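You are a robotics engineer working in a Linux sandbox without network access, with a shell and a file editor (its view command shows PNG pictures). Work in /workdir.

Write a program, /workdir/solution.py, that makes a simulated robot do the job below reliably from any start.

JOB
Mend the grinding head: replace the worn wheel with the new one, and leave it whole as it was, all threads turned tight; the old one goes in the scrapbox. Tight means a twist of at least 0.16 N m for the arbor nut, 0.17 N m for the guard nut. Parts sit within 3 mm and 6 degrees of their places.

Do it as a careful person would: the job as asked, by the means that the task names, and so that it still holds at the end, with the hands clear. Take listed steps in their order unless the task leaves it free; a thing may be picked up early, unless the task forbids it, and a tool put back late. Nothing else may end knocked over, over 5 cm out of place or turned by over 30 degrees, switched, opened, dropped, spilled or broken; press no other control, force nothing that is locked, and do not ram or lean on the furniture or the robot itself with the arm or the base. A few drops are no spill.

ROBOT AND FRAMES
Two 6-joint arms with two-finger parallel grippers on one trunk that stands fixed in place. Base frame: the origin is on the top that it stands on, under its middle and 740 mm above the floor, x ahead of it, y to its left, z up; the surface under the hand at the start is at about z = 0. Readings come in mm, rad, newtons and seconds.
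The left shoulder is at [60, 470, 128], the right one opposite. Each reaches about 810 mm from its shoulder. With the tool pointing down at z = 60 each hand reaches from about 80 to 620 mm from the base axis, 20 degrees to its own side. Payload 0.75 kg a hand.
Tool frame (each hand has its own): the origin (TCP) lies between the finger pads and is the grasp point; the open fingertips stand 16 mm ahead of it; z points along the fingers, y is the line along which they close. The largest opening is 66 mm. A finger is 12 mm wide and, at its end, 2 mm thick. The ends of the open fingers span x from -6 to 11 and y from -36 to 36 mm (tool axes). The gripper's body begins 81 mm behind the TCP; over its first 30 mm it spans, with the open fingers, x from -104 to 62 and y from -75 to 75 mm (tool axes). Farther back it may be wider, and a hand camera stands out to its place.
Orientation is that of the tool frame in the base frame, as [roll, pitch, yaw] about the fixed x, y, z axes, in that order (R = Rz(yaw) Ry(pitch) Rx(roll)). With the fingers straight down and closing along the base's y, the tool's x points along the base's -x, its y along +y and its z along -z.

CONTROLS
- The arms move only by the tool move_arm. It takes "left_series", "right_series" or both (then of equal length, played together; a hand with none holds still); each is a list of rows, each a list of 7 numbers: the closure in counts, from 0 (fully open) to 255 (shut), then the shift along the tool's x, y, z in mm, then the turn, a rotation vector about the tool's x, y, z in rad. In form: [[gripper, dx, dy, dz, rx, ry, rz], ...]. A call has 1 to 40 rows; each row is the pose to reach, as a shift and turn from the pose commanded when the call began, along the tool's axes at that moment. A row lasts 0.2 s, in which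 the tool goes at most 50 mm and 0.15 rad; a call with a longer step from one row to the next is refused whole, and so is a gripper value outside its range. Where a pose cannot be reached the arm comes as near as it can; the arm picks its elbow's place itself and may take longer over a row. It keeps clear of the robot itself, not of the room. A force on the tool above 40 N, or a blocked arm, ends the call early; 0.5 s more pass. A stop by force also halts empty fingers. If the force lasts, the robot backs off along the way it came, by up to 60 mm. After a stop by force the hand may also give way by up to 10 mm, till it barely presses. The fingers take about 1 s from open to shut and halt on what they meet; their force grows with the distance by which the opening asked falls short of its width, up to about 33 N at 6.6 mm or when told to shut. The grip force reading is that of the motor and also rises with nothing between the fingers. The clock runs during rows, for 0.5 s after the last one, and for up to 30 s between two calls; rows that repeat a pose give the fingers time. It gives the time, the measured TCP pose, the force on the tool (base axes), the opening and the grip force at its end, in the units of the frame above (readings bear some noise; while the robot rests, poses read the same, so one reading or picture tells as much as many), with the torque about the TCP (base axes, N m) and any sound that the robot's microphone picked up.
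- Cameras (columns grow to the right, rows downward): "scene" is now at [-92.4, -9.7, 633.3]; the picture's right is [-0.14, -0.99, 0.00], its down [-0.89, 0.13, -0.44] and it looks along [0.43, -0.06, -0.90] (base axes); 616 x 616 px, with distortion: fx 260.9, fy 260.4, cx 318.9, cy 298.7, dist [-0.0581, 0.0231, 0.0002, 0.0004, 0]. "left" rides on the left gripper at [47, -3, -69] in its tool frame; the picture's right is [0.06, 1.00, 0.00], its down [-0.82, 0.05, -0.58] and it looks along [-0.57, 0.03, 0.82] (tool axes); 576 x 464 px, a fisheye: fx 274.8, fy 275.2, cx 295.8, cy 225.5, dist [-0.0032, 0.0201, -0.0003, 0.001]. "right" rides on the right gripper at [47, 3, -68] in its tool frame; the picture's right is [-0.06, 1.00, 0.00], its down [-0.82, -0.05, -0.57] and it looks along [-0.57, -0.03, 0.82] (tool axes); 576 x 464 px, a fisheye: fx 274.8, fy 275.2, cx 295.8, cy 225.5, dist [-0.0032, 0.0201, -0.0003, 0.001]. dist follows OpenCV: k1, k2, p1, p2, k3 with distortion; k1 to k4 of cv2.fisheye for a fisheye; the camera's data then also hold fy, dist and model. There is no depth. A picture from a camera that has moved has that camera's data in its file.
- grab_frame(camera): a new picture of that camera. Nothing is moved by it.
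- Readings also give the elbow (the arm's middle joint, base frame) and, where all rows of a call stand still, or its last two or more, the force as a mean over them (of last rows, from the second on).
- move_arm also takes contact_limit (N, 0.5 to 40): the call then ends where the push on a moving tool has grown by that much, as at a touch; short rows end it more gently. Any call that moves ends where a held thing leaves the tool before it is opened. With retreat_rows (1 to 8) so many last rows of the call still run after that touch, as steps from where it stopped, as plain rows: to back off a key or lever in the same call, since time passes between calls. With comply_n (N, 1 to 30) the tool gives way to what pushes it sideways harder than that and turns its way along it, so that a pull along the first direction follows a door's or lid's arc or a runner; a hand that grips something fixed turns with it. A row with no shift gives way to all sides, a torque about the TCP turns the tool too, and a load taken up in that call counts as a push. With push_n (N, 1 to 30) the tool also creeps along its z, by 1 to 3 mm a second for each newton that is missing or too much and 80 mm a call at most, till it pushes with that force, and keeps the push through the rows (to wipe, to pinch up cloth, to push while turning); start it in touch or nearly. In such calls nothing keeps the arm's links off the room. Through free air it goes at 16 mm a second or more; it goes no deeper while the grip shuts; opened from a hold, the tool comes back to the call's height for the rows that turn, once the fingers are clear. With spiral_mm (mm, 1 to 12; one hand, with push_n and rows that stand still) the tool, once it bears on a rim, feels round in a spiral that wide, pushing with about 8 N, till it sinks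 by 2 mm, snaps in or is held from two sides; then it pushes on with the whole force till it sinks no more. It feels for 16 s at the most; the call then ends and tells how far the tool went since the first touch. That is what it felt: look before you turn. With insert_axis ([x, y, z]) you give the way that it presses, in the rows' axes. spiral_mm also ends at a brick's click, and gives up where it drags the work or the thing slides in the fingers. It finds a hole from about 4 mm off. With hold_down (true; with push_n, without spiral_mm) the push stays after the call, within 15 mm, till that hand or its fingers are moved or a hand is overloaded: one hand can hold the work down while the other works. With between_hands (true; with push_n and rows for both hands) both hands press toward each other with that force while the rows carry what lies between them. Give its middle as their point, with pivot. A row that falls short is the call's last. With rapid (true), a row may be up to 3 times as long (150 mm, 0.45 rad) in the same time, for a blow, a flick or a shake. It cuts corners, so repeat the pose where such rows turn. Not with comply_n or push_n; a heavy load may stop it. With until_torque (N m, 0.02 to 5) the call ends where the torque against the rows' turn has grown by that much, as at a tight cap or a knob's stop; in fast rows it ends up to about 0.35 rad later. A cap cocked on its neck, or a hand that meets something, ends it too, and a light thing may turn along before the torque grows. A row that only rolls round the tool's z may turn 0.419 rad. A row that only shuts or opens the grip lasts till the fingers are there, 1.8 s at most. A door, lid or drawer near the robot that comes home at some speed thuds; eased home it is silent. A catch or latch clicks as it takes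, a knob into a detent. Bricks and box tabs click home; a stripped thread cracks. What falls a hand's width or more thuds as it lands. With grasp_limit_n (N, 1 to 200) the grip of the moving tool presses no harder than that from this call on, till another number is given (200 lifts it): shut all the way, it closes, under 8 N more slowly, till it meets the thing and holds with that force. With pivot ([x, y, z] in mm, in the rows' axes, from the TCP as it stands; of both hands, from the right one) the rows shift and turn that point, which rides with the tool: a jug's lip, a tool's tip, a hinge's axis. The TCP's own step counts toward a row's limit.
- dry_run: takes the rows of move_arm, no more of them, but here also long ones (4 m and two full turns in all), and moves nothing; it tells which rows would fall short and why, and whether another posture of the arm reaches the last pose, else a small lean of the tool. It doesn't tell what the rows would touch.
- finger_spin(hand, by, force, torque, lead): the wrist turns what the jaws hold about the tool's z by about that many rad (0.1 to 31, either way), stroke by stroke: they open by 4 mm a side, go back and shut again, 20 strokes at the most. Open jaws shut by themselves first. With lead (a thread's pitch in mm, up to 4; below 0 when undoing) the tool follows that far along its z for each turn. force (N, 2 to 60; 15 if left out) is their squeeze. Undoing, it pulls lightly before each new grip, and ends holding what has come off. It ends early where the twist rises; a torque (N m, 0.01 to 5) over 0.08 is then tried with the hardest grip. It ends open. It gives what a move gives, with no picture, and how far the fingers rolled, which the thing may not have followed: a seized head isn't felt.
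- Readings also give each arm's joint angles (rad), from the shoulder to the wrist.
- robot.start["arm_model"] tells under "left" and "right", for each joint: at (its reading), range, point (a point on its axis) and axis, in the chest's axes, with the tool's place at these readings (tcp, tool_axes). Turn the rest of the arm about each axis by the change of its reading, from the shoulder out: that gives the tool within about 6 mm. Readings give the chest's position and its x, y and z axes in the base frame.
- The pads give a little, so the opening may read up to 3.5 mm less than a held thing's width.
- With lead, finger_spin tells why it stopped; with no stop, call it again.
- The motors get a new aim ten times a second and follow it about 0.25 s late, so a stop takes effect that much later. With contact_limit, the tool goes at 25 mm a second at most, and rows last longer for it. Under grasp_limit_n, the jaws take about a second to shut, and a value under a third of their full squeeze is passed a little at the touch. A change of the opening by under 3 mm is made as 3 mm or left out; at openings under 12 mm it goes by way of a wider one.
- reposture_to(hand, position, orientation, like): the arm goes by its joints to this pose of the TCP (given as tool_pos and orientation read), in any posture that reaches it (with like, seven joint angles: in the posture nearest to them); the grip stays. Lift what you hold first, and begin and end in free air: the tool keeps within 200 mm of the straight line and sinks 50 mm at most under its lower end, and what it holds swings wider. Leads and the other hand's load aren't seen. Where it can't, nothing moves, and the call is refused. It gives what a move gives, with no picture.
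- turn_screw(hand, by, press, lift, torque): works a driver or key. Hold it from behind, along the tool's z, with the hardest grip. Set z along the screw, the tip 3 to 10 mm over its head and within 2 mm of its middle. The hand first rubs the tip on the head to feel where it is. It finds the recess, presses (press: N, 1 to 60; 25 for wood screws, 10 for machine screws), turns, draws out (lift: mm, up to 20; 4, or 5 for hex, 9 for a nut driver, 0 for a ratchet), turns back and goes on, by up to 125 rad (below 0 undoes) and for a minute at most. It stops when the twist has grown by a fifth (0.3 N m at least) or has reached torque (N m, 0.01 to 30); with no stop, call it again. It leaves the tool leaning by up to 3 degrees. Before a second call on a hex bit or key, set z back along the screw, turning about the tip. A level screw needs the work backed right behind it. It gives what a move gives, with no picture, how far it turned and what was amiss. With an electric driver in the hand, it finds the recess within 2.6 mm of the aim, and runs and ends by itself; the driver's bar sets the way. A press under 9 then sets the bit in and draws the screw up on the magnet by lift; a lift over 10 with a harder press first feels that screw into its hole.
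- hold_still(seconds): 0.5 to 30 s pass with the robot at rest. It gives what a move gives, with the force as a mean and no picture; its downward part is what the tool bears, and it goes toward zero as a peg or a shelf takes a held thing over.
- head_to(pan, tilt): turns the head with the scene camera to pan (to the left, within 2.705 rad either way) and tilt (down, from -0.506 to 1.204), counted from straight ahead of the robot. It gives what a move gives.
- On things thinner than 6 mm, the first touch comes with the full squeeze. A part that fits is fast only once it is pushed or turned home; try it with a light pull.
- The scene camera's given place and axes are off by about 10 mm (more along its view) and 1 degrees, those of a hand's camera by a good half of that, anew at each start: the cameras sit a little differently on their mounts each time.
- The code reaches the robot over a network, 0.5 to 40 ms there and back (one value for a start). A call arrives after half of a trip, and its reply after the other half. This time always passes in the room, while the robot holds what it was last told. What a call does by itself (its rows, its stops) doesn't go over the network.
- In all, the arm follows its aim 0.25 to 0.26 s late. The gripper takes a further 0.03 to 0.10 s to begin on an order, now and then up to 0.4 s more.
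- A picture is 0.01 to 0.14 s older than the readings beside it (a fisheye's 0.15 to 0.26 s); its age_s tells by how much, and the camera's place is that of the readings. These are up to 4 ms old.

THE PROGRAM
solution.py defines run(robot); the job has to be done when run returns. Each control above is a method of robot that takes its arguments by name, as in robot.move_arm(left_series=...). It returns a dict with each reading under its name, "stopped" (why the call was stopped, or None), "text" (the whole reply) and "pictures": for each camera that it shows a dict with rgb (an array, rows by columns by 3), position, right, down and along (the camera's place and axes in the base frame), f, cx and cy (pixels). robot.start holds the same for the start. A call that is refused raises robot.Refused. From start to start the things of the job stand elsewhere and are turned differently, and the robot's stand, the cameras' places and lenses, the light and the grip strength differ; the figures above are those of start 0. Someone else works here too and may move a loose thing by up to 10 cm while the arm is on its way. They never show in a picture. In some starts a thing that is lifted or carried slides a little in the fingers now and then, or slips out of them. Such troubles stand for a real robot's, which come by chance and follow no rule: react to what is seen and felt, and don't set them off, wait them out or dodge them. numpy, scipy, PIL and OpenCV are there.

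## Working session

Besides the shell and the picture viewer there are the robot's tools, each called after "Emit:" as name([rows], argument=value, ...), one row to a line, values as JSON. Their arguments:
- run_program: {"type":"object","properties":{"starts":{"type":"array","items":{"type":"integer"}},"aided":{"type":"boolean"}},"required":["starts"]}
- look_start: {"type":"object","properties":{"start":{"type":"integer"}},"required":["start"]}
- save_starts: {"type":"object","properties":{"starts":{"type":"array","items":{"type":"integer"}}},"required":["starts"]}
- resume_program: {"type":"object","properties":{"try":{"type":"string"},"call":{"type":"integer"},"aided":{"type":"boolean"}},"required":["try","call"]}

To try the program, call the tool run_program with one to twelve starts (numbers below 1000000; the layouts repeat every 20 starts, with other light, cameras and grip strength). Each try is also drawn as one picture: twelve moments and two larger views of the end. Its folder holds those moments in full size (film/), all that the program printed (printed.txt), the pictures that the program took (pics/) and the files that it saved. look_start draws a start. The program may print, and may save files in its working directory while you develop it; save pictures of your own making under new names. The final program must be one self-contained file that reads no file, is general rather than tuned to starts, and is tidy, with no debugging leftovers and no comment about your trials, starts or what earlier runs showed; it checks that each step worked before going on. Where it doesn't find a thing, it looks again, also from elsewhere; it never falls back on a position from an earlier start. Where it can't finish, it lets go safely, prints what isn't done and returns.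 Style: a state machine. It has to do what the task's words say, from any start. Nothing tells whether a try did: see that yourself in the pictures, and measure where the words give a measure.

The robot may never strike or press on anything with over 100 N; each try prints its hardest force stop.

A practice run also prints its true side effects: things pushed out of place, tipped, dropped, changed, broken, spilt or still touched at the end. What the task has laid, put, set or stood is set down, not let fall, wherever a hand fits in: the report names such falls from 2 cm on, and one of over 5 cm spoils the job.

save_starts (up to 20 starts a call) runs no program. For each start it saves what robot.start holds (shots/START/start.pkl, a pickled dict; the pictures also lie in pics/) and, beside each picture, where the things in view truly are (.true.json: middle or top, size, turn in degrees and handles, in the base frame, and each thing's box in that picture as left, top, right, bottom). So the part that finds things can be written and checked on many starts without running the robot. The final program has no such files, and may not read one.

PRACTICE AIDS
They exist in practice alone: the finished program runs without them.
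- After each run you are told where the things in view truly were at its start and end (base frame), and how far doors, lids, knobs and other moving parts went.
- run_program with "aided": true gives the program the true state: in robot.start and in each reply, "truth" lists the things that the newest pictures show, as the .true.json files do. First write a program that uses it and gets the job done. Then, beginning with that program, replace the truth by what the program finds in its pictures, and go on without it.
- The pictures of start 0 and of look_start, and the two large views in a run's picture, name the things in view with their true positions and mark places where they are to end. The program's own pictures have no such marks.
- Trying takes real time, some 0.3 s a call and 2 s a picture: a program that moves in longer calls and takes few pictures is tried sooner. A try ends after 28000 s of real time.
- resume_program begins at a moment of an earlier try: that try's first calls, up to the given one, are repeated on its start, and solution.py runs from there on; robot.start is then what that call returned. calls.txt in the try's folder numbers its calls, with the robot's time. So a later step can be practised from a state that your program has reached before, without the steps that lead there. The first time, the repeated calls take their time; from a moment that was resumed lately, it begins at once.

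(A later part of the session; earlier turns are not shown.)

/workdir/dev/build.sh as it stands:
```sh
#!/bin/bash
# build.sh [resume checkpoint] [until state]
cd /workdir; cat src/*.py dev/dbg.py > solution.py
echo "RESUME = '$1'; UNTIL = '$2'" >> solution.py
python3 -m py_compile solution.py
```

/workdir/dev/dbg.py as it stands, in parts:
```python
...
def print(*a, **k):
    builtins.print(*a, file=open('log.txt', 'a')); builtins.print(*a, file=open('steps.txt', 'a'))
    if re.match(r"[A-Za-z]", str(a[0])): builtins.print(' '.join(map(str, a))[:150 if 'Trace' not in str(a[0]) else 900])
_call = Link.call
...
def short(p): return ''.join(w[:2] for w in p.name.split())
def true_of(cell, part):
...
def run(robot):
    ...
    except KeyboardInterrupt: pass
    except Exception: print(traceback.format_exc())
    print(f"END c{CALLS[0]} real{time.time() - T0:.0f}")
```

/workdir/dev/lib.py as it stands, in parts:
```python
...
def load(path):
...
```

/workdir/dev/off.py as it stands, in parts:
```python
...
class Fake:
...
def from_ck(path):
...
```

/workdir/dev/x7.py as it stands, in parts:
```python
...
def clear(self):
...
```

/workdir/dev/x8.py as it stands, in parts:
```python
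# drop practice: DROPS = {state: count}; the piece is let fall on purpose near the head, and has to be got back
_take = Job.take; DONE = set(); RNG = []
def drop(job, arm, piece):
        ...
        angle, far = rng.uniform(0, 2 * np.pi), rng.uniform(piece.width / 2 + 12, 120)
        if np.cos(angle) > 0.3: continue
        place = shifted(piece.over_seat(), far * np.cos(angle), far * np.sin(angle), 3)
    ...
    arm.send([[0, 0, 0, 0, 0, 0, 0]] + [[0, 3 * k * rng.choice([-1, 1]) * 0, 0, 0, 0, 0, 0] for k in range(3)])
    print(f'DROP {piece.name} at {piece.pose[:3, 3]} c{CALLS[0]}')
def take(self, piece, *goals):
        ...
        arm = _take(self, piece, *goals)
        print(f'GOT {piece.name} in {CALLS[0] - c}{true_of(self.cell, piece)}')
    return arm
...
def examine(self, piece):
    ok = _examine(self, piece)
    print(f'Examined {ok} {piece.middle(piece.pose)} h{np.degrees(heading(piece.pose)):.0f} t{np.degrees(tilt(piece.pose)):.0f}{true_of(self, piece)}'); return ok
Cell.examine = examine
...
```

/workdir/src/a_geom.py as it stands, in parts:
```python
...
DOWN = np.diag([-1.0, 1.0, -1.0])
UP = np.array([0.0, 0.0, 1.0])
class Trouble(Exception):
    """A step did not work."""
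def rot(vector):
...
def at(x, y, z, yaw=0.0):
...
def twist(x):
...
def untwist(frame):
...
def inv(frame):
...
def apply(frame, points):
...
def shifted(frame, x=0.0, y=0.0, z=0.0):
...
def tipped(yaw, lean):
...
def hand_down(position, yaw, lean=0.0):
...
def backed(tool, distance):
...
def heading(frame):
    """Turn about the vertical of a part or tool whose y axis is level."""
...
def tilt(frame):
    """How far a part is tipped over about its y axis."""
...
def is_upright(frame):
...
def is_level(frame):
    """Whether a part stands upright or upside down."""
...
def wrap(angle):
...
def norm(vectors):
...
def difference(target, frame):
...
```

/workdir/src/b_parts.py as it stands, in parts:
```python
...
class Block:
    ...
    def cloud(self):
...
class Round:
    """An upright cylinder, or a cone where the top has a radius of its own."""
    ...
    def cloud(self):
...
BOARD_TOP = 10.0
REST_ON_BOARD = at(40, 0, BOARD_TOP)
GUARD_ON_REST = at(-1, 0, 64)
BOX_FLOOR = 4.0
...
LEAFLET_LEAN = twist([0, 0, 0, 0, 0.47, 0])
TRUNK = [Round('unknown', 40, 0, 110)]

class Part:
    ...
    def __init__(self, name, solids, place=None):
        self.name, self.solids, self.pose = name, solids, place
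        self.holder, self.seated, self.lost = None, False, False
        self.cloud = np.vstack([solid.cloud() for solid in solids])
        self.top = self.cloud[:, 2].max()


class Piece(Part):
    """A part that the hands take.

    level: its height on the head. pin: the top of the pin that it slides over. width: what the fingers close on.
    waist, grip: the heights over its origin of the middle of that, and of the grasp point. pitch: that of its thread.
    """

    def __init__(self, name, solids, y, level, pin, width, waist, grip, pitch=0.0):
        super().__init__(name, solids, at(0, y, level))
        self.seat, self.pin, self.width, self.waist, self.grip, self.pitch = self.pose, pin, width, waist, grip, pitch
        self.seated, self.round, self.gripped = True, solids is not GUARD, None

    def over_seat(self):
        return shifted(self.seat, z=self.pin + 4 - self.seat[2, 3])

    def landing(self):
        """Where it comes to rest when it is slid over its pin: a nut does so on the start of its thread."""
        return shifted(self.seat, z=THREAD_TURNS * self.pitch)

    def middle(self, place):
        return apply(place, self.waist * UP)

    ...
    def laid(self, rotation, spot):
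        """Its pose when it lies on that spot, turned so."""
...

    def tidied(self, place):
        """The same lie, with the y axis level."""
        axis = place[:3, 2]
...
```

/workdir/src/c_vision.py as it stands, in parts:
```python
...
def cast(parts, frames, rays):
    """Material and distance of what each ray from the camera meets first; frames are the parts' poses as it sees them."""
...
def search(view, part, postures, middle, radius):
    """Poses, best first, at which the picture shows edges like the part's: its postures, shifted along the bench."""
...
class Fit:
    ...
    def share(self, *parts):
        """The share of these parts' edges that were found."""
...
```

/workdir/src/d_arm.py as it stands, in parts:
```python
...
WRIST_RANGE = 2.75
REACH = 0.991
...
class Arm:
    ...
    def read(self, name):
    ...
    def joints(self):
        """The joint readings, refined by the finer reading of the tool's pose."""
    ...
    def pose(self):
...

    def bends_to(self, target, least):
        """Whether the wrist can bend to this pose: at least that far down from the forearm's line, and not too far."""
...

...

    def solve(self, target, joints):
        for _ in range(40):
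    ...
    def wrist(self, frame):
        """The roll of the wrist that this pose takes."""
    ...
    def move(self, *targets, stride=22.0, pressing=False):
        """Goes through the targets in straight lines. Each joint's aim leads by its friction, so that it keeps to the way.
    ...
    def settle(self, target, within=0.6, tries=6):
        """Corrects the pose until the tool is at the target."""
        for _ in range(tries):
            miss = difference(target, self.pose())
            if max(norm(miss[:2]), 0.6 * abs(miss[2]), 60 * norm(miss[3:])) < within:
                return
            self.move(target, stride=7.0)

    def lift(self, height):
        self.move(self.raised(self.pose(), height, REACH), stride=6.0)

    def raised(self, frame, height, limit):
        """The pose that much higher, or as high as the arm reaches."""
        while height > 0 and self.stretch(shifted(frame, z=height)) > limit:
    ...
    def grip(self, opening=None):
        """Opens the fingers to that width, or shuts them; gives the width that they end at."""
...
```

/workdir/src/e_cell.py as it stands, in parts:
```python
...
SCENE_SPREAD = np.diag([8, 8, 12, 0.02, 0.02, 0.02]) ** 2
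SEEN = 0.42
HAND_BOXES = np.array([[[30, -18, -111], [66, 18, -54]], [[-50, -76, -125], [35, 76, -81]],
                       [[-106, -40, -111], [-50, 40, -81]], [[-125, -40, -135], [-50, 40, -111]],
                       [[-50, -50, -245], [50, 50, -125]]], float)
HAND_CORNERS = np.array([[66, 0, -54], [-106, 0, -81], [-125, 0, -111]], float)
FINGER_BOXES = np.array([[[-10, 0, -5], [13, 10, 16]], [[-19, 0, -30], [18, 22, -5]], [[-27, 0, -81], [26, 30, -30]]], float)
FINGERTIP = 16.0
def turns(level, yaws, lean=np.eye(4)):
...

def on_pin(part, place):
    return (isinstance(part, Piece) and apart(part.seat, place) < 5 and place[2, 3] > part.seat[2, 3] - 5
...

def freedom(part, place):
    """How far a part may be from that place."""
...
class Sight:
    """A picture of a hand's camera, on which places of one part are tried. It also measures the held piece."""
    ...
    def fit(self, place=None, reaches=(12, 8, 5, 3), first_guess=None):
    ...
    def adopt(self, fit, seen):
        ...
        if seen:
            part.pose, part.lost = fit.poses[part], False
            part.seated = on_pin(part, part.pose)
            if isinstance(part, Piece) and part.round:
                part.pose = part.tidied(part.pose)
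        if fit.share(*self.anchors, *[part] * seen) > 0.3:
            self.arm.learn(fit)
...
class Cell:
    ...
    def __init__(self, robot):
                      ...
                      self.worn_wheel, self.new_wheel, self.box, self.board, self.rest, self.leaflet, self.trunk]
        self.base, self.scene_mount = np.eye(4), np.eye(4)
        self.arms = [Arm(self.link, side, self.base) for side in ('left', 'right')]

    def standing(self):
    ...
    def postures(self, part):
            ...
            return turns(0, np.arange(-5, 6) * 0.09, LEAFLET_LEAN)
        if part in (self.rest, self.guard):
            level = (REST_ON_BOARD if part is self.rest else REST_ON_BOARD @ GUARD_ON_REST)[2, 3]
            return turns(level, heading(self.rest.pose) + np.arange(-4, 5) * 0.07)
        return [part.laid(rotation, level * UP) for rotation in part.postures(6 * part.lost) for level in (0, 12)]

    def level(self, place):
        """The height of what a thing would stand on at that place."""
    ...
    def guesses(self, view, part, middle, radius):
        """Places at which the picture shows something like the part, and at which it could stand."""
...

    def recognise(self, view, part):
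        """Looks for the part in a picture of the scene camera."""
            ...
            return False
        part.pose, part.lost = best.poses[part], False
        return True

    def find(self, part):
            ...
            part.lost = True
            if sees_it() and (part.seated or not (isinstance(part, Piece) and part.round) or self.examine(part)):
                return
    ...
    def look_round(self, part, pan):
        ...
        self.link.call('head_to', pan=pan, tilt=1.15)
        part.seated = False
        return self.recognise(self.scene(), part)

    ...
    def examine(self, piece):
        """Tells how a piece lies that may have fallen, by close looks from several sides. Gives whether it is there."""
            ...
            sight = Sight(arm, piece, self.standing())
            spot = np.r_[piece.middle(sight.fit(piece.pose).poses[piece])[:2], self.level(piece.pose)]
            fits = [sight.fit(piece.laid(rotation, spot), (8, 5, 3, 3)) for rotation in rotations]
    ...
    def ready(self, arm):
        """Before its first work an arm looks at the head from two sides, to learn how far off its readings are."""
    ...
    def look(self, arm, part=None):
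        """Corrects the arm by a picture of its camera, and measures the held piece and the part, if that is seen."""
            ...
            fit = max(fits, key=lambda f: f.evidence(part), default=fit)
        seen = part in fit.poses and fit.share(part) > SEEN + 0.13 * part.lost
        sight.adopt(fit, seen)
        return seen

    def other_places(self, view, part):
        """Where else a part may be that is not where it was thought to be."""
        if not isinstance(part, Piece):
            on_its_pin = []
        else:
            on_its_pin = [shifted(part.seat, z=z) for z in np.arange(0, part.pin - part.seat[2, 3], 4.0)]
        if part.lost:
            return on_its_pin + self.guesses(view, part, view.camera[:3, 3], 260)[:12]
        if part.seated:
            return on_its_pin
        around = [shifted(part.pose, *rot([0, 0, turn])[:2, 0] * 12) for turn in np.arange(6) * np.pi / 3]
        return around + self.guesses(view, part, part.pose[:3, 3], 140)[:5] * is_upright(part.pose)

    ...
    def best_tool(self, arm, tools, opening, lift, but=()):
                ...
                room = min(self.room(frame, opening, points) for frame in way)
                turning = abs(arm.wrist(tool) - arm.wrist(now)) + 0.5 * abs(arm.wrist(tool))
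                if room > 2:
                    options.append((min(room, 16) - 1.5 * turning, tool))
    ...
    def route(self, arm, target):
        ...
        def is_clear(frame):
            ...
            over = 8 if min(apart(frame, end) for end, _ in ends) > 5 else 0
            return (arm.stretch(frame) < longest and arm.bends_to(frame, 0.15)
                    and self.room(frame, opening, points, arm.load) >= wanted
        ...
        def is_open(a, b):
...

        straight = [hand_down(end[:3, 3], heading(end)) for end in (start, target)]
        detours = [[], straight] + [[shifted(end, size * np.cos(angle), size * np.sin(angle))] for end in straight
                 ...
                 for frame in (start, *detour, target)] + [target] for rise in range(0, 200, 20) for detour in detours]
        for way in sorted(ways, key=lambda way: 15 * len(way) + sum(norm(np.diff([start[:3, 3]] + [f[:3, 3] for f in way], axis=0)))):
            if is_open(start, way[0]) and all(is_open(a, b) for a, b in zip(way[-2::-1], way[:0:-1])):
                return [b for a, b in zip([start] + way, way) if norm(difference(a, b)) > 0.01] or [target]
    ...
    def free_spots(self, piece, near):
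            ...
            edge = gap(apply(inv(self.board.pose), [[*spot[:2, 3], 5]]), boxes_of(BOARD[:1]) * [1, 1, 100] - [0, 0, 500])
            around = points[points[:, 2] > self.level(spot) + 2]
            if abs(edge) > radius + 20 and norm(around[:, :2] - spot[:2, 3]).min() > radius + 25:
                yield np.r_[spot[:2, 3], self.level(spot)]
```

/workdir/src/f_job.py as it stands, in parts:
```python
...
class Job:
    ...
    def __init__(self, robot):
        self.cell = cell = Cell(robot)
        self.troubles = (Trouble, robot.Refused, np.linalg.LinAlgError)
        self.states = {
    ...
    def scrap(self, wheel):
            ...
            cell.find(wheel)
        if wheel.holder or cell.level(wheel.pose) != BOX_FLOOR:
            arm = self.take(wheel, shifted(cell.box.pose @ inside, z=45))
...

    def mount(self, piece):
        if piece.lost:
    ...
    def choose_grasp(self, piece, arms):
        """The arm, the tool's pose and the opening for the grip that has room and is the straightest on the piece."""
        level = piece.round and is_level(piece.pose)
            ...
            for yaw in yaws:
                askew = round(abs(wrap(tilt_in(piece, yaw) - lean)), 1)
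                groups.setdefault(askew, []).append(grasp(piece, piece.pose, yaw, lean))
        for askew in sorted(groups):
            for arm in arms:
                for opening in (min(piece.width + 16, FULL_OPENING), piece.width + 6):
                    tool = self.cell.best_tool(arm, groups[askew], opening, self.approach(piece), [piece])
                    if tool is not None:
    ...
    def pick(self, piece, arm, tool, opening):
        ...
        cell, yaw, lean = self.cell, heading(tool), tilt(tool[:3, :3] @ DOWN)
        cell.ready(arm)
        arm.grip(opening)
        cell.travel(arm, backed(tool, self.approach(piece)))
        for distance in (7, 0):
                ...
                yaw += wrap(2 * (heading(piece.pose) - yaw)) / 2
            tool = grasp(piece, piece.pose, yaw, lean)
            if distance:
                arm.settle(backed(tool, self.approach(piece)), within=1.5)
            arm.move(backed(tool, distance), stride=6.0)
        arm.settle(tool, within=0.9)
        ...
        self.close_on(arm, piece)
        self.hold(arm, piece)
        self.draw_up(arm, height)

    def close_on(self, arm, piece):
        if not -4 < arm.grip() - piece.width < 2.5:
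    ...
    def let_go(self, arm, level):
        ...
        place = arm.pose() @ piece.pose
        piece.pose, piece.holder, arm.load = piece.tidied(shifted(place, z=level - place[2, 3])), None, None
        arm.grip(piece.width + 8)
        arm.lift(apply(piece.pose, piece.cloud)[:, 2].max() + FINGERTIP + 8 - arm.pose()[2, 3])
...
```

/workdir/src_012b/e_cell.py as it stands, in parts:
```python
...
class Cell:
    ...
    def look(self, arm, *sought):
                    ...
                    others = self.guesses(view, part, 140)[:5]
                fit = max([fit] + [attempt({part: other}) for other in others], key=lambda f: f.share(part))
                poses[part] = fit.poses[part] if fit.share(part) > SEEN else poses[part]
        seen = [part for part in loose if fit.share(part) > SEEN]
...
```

```bash
cd /workdir; python3 - <<'E'
def sub(f, a, b):
    s=open(f).read(); assert s.count(a)>=1, (f,a); open(f,'w').write(s.replace(a,b))
C='src/e_cell.py'; J='src/f_job.py'; A='src/d_arm.py'; P='src/b_parts.py'
s=open(A).read(); a=s.index('    def bends_to('); b=s.index('    def solve(')
s=s[:a]+'''    def wrist_joints(self, target):
        """About how far the forearm swings, the wrist bends and the hand rolls at this pose."""
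        offset = apply(target, [0, 0, -self.hand]) - self.shoulder
        dip = np.arccos(min(1.0, self.stretch(target))) - np.arcsin(offset[2] / norm(offset))
        forearm = tipped(np.arctan2(offset[1], offset[0]), dip)
        ahead, aside, over = target[:3, 2] @ forearm
        swing, bend = np.arctan2(aside, -over), np.arctan2(np.hypot(aside, over), ahead)
        across = target[:3, 1] @ forearm @ rot([swing, 0, 0]) @ rot([0, bend, 0])
        return swing, bend, np.arctan2(across[2], across[1])

    def bends_to(self, target, leeway=0.0):
        swing, bend, roll = self.wrist_joints(target)
        return abs(swing) < 1.8 + 4 * leeway and 0.25 - leeway < bend < 2.05 + leeway and abs(roll) < WRIST_RANGE + 2 * leeway

    def reaches(self, target):
        return self.stretch(target) < REACH and self.bends_to(target)

'''+s[b:]
s=s.replace('''        """Corrects the pose until the tool is at the target."""
        for _ in range(tries):
            miss = difference(target, self.pose())
            if max(norm(miss[:2]), 0.6 * abs(miss[2]), 60 * norm(miss[3:])) < within:
                return
            self.move(target, stride=7.0)
''','''        """Corrects the pose until the tool is at the target."""
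        for _ in range(tries):
            if self.miss(target) < within:
                return
            self.move(target, stride=7.0)
        if self.miss(target) > within + 4:
            raise Trouble(f'the {self.side} hand does not get to its place')

    def miss(self, target):
        miss = difference(target, self.pose())
        return max(norm(miss[:2]), 0.6 * abs(miss[2]), 60 * norm(miss[3:]))
''')
open(A,'w').write(s)
sub(C,'arm.bends_to(frame, 0.15)','arm.bends_to(frame, 0.12)')
sub(C,'''                turning = abs(arm.wrist(tool) - arm.wrist(now)) + 0.5 * abs(arm.wrist(tool))
''','''                swing, _, roll = arm.wrist_joints(tool)
                turning = abs(arm.wrist(tool) - arm.wrist(now)) + 0.5 * abs(roll) + 2 * abs(swing)
''')
sub(C,'''        return around + self.guesses(view, part, part.pose[:3, 3], 140)[:5] * is_upright(part.pose)''','''        return around + (self.guesses(view, part, part.pose[:3, 3], 140)[:5] if is_upright(part.pose) else [])''')
sub(P,'''TRUNK = [Round('unknown', 40, 0, 110)]''','''TRUNK = [Round('unknown', 38, 0, 40), *[Round('unknown', 28, z, z + 60, -0.145 * (z + 30)) for z in range(40, 400, 60)]]''')
E
cat >> dev/off.py <<'E'

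def from_look(path):
    """a cell whose next look gives the saved picture"""
    d = pickle.load(open(path, 'rb')); st = pickle.load(open('/workdir/shots/0/start.pkl', 'rb'))
    robot = Fake(st); robot.grab_frame = lambda camera: {'pictures': {camera: d['pic']}}
    job = Job(robot); c = job.cell; c.base = d['base']; arm = c.arms[d['side'] == 'right']
    st[arm.side + '_opening'] = d['opening']; arm.mount = d['mount']; arm.corrected = True
    arm.pose = lambda: d['guess'] @ inv(d['mount']); arm.camera_spread = lambda: d['spread']; arm.learn = lambda fit: None
    for p in c.parts:
        p.seated = p.name in d['seated']; p.lost = p.name not in d['poses']
        if p.name in d['poses']: p.pose = d['poses'][p.name]
        if p.name == d['held']: p.holder, arm.load, p.gripped = arm, p, d['gripped']; p.pose = inv(d['tool']) @ p.pose
    part = next((p for p in c.parts if p.name in d['sought']), None)
    return d, c, arm, part
E
cat > dev/t12.py <<'E'
exec(open('/workdir/dev/off.py').read())
job,c=from_ck('runs/021_start7/ck99.pkl'); a=c.arms[0]
T=a.pose(); print(T[:3,3],a.wrist_joints(T),a.joints(),c.room(T,32,c.obstacles()))
try: print([w[:3,3] for w in c.route(a,hand_down([-110,15,175],0))])
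except Trouble as e: print(e)
d,c,arm,part=from_look('runs/021_start0/v006.pkl'); part.lost=True
s=Sight(arm,part,c.standing()); t=time.time(); print(d['tool'][:3,3])
for p in c.guesses(s.view,part,s.view.camera[:3,3],260)[:14]:
    f=s.fit(p); print(part.middle(p),round(tilt(p),1),f.found[part],f.expected[part],part.middle(f.poses[part]))
print(time.time()-t)
im=cv2.imread('runs/021_start0/v006.jpg'); cv2.imwrite('view/a.jpg',im[100:600,300:900])
E
python3 dev/t12.py
```

```text
[-112.72   17.21   86.75] (np.float64(0.2080520873846867), np.float64(1.9497945037562845), np.float64(0.3187297263733325)) [ 1.43  0.66  1.22 -0.18  1.97 -0.27] 24.877713133021032
the left hand finds no free way
[  1.54 116.42 179.32]
[  38.19 -120.31   12.2 ] 1.6 0 0 [  38.19 -120.31   12.2 ]
[  37.55 -120.05   13.05] 1.0 0 0 [  37.55 -120.05   13.05]
[  36.59 -119.13   13.05] 1.0 0 0 [  36.59 -119.13   13.05]
[-12.1   11.29  25.9 ] 1.6 2 7 [-10.95  11.89  25.89]
[  35.59 -108.55   25.9 ] 1.6 0 0 [  35.59 -108.55   25.9 ]
[  36.93 -118.78   12.2 ] 1.6 0 0 [  36.93 -118.78   12.2 ]
[-9.51  7.27 18.91] 3.1 0 0 [-9.51  7.27 18.91]
[  39.77 -118.78   12.2 ] 1.6 0 0 [  39.77 -118.78   12.2 ]
[  39.94 -119.74   12.2 ] 1.6 0 0 [  39.94 -119.74   12.2 ]
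[-12.62   8.56  26.75] 1.0 1 8 [-13.63  10.37  26.66]
[ 28.3  -70.2   26.75] 1.0 0 0 [ 28.3  -70.2   26.75]
[  62.62 -111.39    5.21] 3.1 0 0 [  62.62 -111.39    5.21]
[-11.83  10.46  26.75] 1.0 4 7 [-15.62   5.61  27.11]
[-10.6    9.81  24.81] -0.0 9 16 [-12.56  11.5   24.81]
7.196434736251831
```

View /workdir/view/a.jpg

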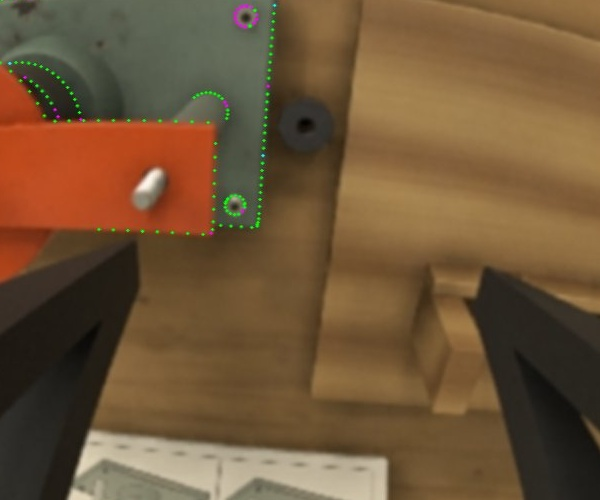

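```bash
cd /workdir; python3 - <<'E'
def sub(f, a, b):
    s=open(f).read(); assert s.count(a)>=1, (f,a); open(f,'w').write(s.replace(a,b))
C='src/e_cell.py'; J='src/f_job.py'; A='src/d_arm.py'; P='src/b_parts.py'
s=open(C).read()
a=s.index('    def level(self'); b=s.index('    def recognise(')
s=s[:a]+'''    def level(self, spot, but=None):
        """The height of what a thing at that point would come to lie on."""
        parts = [part for part in self.standing() if part is not but and (part.seated or part in (self.board, self.box))]
        start = np.r_[spot[:2], spot[2] + 3]
        depth = cast(parts, [shifted(part.pose, *-start) for part in parts], np.array([[1e-6, 1e-6, -1]]))[1][0]
        return max(0.0, start[2] - depth)

    def guesses(self, view, part, middle, radius):
        """Places at which the picture shows something like the part, and at which it could lie in view."""
        if not (isinstance(part, Piece) and part.round):
            return search(view, part, self.postures(part), middle, radius)
        others = [other for other in self.standing() if other is not part]
        frames, points, possible = [inv(view.camera) @ other.pose for other in others], self.obstacles(part), []
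        levels = [0, 12] + [other.pose[2, 3] + other.solids[0].high[2] for other in others if other.seated and other in self.tables]
        postures = [part.laid(rotation, level * UP) for level in levels for rotation in part.postures(4 * (level < 13) * part.lost)]
        for place in search(view, part, postures, middle, radius):
            waist, bottom = part.middle(place), part.bottom(place)
            level, seen_at = self.level(waist, part), apply(inv(view.camera), [waist])
            around = points[(points[:, 2] > level + 3) & (points[:, 2] < level + part.top)]
            if (abs(level - bottom) < 7 and norm(around[:, :2] - waist[:2]).min(initial=99) > part.width / 2 - 6
                    and cast(others, frames, seen_at / norm(seen_at))[1] > norm(seen_at) - 5
                    and sum(norm(part.middle(other) - waist) < 15 for other in possible) < 2):
                possible.append(shifted(place, z=level - bottom))
        return possible

'''+s[b:]
a=s.index('        if part in (self.rest, self.guard):'); b=s.index('    def level(self')
s=s[:a]+'''        level = (REST_ON_BOARD if part is self.rest else REST_ON_BOARD @ GUARD_ON_REST)[2, 3]
        return turns(level, heading(self.rest.pose) + np.arange(-4, 5) * 0.07)

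'''+s[b:]
s=s.replace("for other in others if other.seated and other in self.tables]","for other in others\n                            if other.seated and other in (self.guard, self.worn_wheel, self.new_wheel)]")
s=s.replace("self.level(piece.pose)]","self.level(middle, piece)]")
s=s.replace('''            around = points[points[:, 2] > self.level(spot) + 2]
''','''            level = self.level([*spot[:2, 3], BOARD_TOP])
            around = points[points[:, 2] > level + 2]
''').replace("yield np.r_[spot[:2, 3], self.level(spot)]","yield np.r_[spot[:2, 3], level]")
a=s.index('        straight = [hand_down'); b=s.index('        for way in sorted(ways')
s=s[:a]+'''        def gates(end):
            return [end] + [hand_down(end[:3, 3], heading(end))] * (not is_level(end @ twist([0, 0, 0, 0, 0, 0])))

        detours = [[]] + [[hand_down(end[:3, 3] + size * tipped(angle, 0)[:, 0], heading(end))] for end in (start, target)
                          for size in (28, 90) for angle in np.arange(12) * np.pi / 6]
        ways = [[first, *(arm.raised(frame, max(start[2, 3], target[2, 3]) + rise - frame[2, 3], REACH - 0.005)
                          for frame in (first, *detour, last)), last, target]
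                for first in gates(start) for last in gates(target) for rise in range(0, 200, 20) for detour in detours]
'''.replace('is_level(end @ twist([0, 0, 0, 0, 0, 0]))','is_level(end)')+s[b:]
s=s.replace("if is_open(start, way[0]) and all(is_open(a, b) for a, b in zip(way[-2::-1], way[:0:-1])):","if is_open(start, way[0]) and is_open(*way[:2]) and all(map(is_open, way[-2::-1], way[:0:-1])):")
s=s.replace('''        self.base, self.scene_mount = np.eye(4), np.eye(4)
''','''        self.base, self.scene_mount, self.failed_grasps = np.eye(4), np.eye(4), []
''')
open(C,'w').write(s)
sub(J,"cell.level(wheel.pose) != BOX_FLOOR:","not self.in_box(wheel):")
sub(J,'''    def mount(self, piece):''','''    def in_box(self, wheel):
        middle = apply(inv(self.cell.box.pose), wheel.middle(wheel.pose))
        return is_upright(wheel.pose) and np.abs(middle[:2]).max() < 35 and middle[2] < 20

    def mount(self, piece):''')
sub(C,", self.failed_grasps = np.eye(4), np.eye(4), []"," = np.eye(4), np.eye(4)")
sub(J,'''        self.troubles = (Trouble''','''        self.failed_grasps = []
        self.troubles = (Trouble''')
sub(J,'''                askew = round(abs(wrap(tilt_in(piece, yaw) - lean)), 1)
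                groups.setdefault(askew, []).append(grasp(piece, piece.pose, yaw, lean))
''','''                tool = grasp(piece, piece.pose, yaw, lean)
                failures = sum(norm(difference(tool, other) * [1, 1, 1, 40, 40, 40]) < 16 for other in self.failed_grasps)
                groups.setdefault((failures, round(abs(wrap(tilt_in(piece, yaw) - lean)), 1)), []).append(tool)
''')
sub(J,'''        for askew in sorted(groups):''','''        for rank in sorted(groups):''')
sub(J,'groups[askew], opening','groups[rank], opening')
sub(J,'''        """The arm, the tool's pose and the opening for the grip that has room and is the straightest on the piece."""''','''        """The arm, the tool's pose and the opening for the straightest grip that has room, by choice a new one."""''')
sub(J,'''        cell.ready(arm)
        arm.grip(opening)
''','''        self.failed_grasps.append(tool)
        cell.ready(arm)
        arm.grip(opening)
''')
sub(J,'''        self.hold(arm, piece)
        self.draw_up(arm, height)
''','''        self.hold(arm, piece)
        self.failed_grasps.clear()
        self.draw_up(arm, height)
''')
E
cat >> dev/t12.py <<'E'
for run,n in (('3',6),('5',6),('7',7),('15',7),('11',6)):
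    d,c,arm,part=from_look(f'runs/021_start{run}/v{n:03d}.pkl'); part.lost=True; t=time.time()
    print(run,c.look(arm,part),part.middle(part.pose) if part.pose is not None else None,time.time()-t)
job,c=from_ck(sorted(glob.glob('runs/021_start0/ck*.pkl'),key=lambda f:int(f.split('ck')[-1][:-4]))[-1]); n=c.left_nut; n.lost=False; n.pose=at(2.2,117.3,0)
arm,tool,o=job.choose_grasp(n,c.arms); print(arm.side,untwist(tool)[:3],heading(tool),tilt(tool[:3,:3]@DOWN),o,arm.wrist_joints(tool)); t=time.time(); print([w[:3,3] for w in c.route(arm,backed(tool,36))],time.time()-t)
print([c.level(np.array(p)) for p in ([0,0,200],[30,30,20],[50,250,15],[0,40,120],[-100,0,10],[30,0,112])])
E
python3 dev/t12.py
```

```text
[-112.72   17.21   86.75] (np.float64(0.2080520873846867), np.float64(1.9497945037562845), np.float64(0.3187297263733325)) [ 1.43  0.66  1.22 -0.18  1.97 -0.27] 24.877713133021032
[array([-112.72,   17.21,   86.75]), array([-112.72,   17.21,  175.  ]), array([-110.,   15.,  175.])]
[  1.54 116.42 179.32]
[71.06 21.42 13.05] 1.0 0 10 [71.73 22.4  13.05]
[71.38 17.28 13.05] 1.0 0 6 [70.74 19.18 12.95]
[  2.99 116.46  11.11] -0.0 33 59 [  3.04 117.15  11.11]
[  2.98 114.34  13.05] 1.0 26 88 [  2.51 115.63  13.38]
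[37.1  90.3  26.75] 1.0 17 62 [37.65 90.6  26.28]
[43.45 87.86 20.61] 3.1 37 107 [42.77 91.04 20.5 ]
[15.71 84.42 25.9 ] 1.6 20 74 [16.87 94.57 26.22]
[13.29 89.16 26.75] 1.0 11 75 [10.11 88.09 26.84]
5.997633695602417
3 True [  2.17  45.94 121.07] 7.231363773345947
5 True [ -2.09 161.6   21.22] 7.298298358917236
7 True [-108.45  -59.38    5.58] 7.118810176849365
15 True [-164.28   59.87    4.86] 6.965475559234619
11 True [-113.12   16.14    5.14] 7.297932147979736Traceback (most recent call last):
  File "/workdir/dev/t12.py", line 16, in <module>
    arm,tool,o=job.choose_grasp(n,c.arms); print(arm.side,untwist(tool)[:3],heading(tool),tilt(tool[:3,:3]@DOWN),o,arm.wrist_joints(tool)); t=time.time(); print([w[:3,3] for w in c.route(arm,backed(tool,36))],time.time()-t)
               ~~~~~~~~~~~~~~~~^^^^^^^^^^
  File "<string>", line 1442, in choose_grasp
Trouble: no hand can get at the left guard nut
```

```bash
cd /workdir; cat > dev/t9.py <<'E'
exec(open('/workdir/dev/off.py').read())
job,c=from_ck(sorted(glob.glob('runs/021_start0/ck*.pkl'),key=lambda f:int(f.split('ck')[-1][:-4]))[-1]); n=c.left_nut; n.lost=False; n.pose=at(2.2,117.3,0)
a=c.arms[0]; P=c.obstacles(n); R=[]
for lean in np.linspace(-.7,.7,9):
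  for yaw in YAWS:
    T=grasp(n,n.pose,yaw,lean); way=(shifted(T,z=2.5),shifted(T,z=18),shifted(T,z=36),backed(T,36))
    R.append((min(c.room(x,30.4,P) for x in way),lean,np.degrees(yaw),all(map(a.reaches,way)),*a.wrist_joints(T),*[c.room(x,30.4,P) for x in way]))
print(np.array(sorted(R)[::-1][:14]))
E
python3 dev/t9.py
```

```text
[[  1.98   0.52 100.     1.    -0.9    0.37  -1.74   1.98   4.49  12.44  24.22]
 [  1.45  -0.7  280.     1.    -1.57   0.41   2.11   1.45   7.41  15.75  24.71]
 [  1.45  -0.52 270.     1.    -0.88   0.5    1.57   1.45  12.18  16.28  22.21]
 [  0.98  -0.52 280.     1.    -0.87   0.38   1.37   0.98  13.37  15.5   29.73]
 [  0.48  -0.52 260.     1.    -0.85   0.61   1.72   0.48  14.49  16.16  14.47]
 [  0.27   0.7  100.     1.    -1.59   0.42  -1.     0.27   7.41  15.75  13.67]
 [ -1.     0.7  110.     0.    -1.92   0.28  -0.89  -1.    12.56  14.25  13.73]
 [ -1.    -0.7  290.     0.    -1.88   0.27   2.21  -1.    12.12  14.25  24.81]
 [ -1.01  -0.52 250.     1.    -0.8    0.72   1.85  -1.01  15.85  14.79  15.85]
 [ -1.17   0.7  120.     0.    -2.59   0.17  -0.44  -1.17   9.91  11.88  17.71]
 [ -1.17  -0.7  300.     0.    -2.55   0.15   2.65  -1.17   9.76  11.88  24.82]
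 [ -1.31   0.52 110.     1.    -0.79   0.26  -2.05  -1.31   3.01  11.29  22.07]
 [ -1.54   0.52 120.     0.    -0.37   0.16  -2.67  -1.54   3.19   9.57  19.63]
 [ -2.3   -0.52 290.     1.    -0.76   0.26   1.05  -2.3   14.88  13.49  27.72]]
```

```bash
cd /workdir; python3 - <<'E'
def sub(f, a, b):
    s=open(f).read(); assert s.count(a)>=1, (f,a); open(f,'w').write(s.replace(a,b))
C='src/e_cell.py'
sub(C,'''FINGER_BOXES = np.array([[[-10, 0, -5], [13, 10, 16]], [[-19, 0, -30], [18, 22, -5]], [[-27, 0, -81], [26, 30, -30]]], float)''',
'''FINGER_BOXES = np.array([[[-5, 0, 8], [10, 6, 16]], [[-10, 0, -5], [13, 11, 8]],
                         [[-19, 0, -30], [18, 22, -5]], [[-27, 0, -81], [26, 30, -30]]], float)''')
sub(C,'''        seen = part in fit.poses and fit.share(part) > SEEN + 0.13 * part.lost
''','''        seen = part in fit.poses and fit.share(part) > (part.lost and not may_have_fallen(part, fit.poses[part]) and SURE or SEEN)
''')
sub(C,'''        seen = part in fit.poses and fit.share(part) > (part.lost and not may_have_fallen(part, fit.poses[part]) and SURE or SEEN)
''','''        seen = part in fit.poses and fit.share(part) > SEEN
        if seen and part.lost and not lies_loose(part, fit.poses[part]):
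            seen = fit.share(part) > SURE
''')
sub(C,'SEEN = 0.42\n','SEEN = 0.42\nSURE = 0.55\n')
sub(C,'''def freedom(part''','''def lies_loose(part, place):
    """Whether it is a round piece off its pin, which may lie in any way."""
    return part.round and not on_pin(part, place)


def freedom(part''')
sub(C,"(part.seated or not (isinstance(part, Piece) and part.round) or self.examine(part))","(not lies_loose(part, part.pose) or self.examine(part))")
sub(C,"if isinstance(part, Piece) and part.round:","if part.round:")
sub(C,"if not (isinstance(part, Piece) and part.round):","if not part.round:")
sub(C,'''        part.seated = False
        return self.recognise''','''        return self.recognise''')
sub(C,'''        part.pose, part.lost = best.poses[part], False
        return True''','''        part.move_to(best.poses[part])
        return True''')
sub(C,'''            part.pose, part.lost = fit.poses[part], False
            part.seated = on_pin(part, part.pose)
            if part.round:
                part.pose = part.tidied(part.pose)
''','''            part.move_to(fit.poses[part])
''')
s=open(C).read(); a=s.index('def on_pin('); b=s.index('def freedom(')
s=s[:a]+s[b:]
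s=s.replace('on_pin(part, place)','part.is_on_pin(place)').replace("lies_loose(part, fit.poses[part])","part.lies_loose(fit.poses[part])").replace("lies_loose(part, part.pose)","part.lies_loose(part.pose)")
s=s.replace('''        if not isinstance(part, Piece):
            on_its_pin = []
        else:
            on_its_pin = [shifted(part.seat, z=z) for z in np.arange(0, part.pin - part.seat[2, 3], 4.0)]
        if part.lost:
            return on_its_pin + self''','''        if part.lost:
            return part.places_on_pin() + self''').replace("            return on_its_pin\n","            return part.places_on_pin()\n")
open(C,'w').write(s)
P='src/b_parts.py'
sub(P,'''        self.holder, self.seated, self.lost = None, False, False
''','''        self.holder, self.seated, self.lost, self.round = None, False, False, False
''')
sub(P,'''        self.top = self.cloud[:, 2].max()
''','''        self.top = self.cloud[:, 2].max()

    def places_on_pin(self):
        return []

    def is_on_pin(self, place):
        return any(norm((place - other)[:3, 3]) < 5.5 for other in self.places_on_pin()) and is_upright(place)

    def lies_loose(self, place):
        """Whether it is a round piece off its pin, which may lie in any way."""
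        return self.round and not self.is_on_pin(place)

    def move_to(self, place):
        self.pose, self.seated, self.lost = self.tidied(place), self.is_on_pin(place), False

    def tidied(self, place):
        """The same lie, with the y axis level if the part is round."""
        axis = place[:3, 2]
        if not self.round:
            return place
        if is_upright(place):
            return at(*place[:3, 3], heading(place))
        return pose(tipped(np.arctan2(axis[1], axis[0]), np.pi if is_level(place) else np.arccos(axis[2])), place[:3, 3])
''')
s=open(P).read(); s=s[:s.rindex('\n    def tidied(')]
s=s.replace('''    def over_seat(self):''','''    def places_on_pin(self):
        return [shifted(self.seat, z=z) for z in np.arange(0, self.pin - self.seat[2, 3], 4.0)]

    def over_seat(self):''')
open(P,'w').write(s)
sub('src/f_job.py','''        piece.pose, piece.holder, arm.load = piece.tidied(shifted(place, z=level - place[2, 3])), None, None
''','''        piece.move_to(at(*place[:2, 3], level, heading(place)) if is_upright(place) else place)
        piece.holder, arm.load = None, None
''')
E
python3 dev/t12.py 2>&1 | tail -8
```

```text
3 True [  2.17  45.94 121.07] 9.0389084815979
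5 True [ -2.09 161.6   21.22] 9.090470552444458
7 True [-108.45  -59.38    5.58] 8.811156511306763
15 True [-164.28   59.87    4.86] 8.511423826217651
11 True [-113.12   16.14    5.14] 8.919430255889893
left [  1.81 119.5   18.94] -1.396263401595464 -0.5249999999999999 40.4 (np.float64(-0.8728392416832803), np.float64(0.37733244911168307), np.float64(1.36960091892283))
[array([ -1.32, 137.26, 220.68]), array([ -1.32, 137.26,  50.09])] 0.2965819835662842
[np.float64(135.3), np.float64(13.7), np.float64(9.971537445004346), np.float64(110.0), 0.0, np.float64(105.0)]
```

```bash
cd /workdir; python3 - <<'E'
f='dev/x8.py'; s=open(f).read()
s=s.replace("print(f'DROP {piece.name}","SEENAS.clear(); print(f' DROP {piece.name}").replace("print(f'Examined","SEENAS.append(round(np.degrees(abs(tilt(piece.pose)))) if ok else '?'); print(f' Examined").replace("DONE = set()","SEENAS = []")
s=s.replace("print(f'GOT {piece.name} in {CALLS[0] - c}{true_of(self.cell, piece)}')","print(f'GOT {short(piece)} in {CALLS[0] - c} {SEENAS} {true_of(self.cell, piece)[-7:]}')")
s=s.replace("if np.cos(angle) > 0.3: continue","if np.cos(angle) > -0.2: continue")
open(f,'w').write(s)
f='dev/dbg.py'; s=open(f).read()
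s=s.replace("except Exception: print(traceback.format_exc())","except Exception: print(' ' + traceback.format_exc()); print('Crash ' + traceback.format_exc()[-260:].replace('\\n', ' '))").replace("[:150 if 'Trace' not in str(a[0]) else 900]","[:110 if 'Crash' not in str(a[0]) else 300]")
open(f,'w').write(s)
E
bash dev/build.sh; cat dev/x8.py >> solution.py; echo "DROPS={'right guard nut':1,'arbor nut':1,'flange':1,'new wheel':1,'worn wheel':1}" >> solution.py
```

```text
(no output)
```

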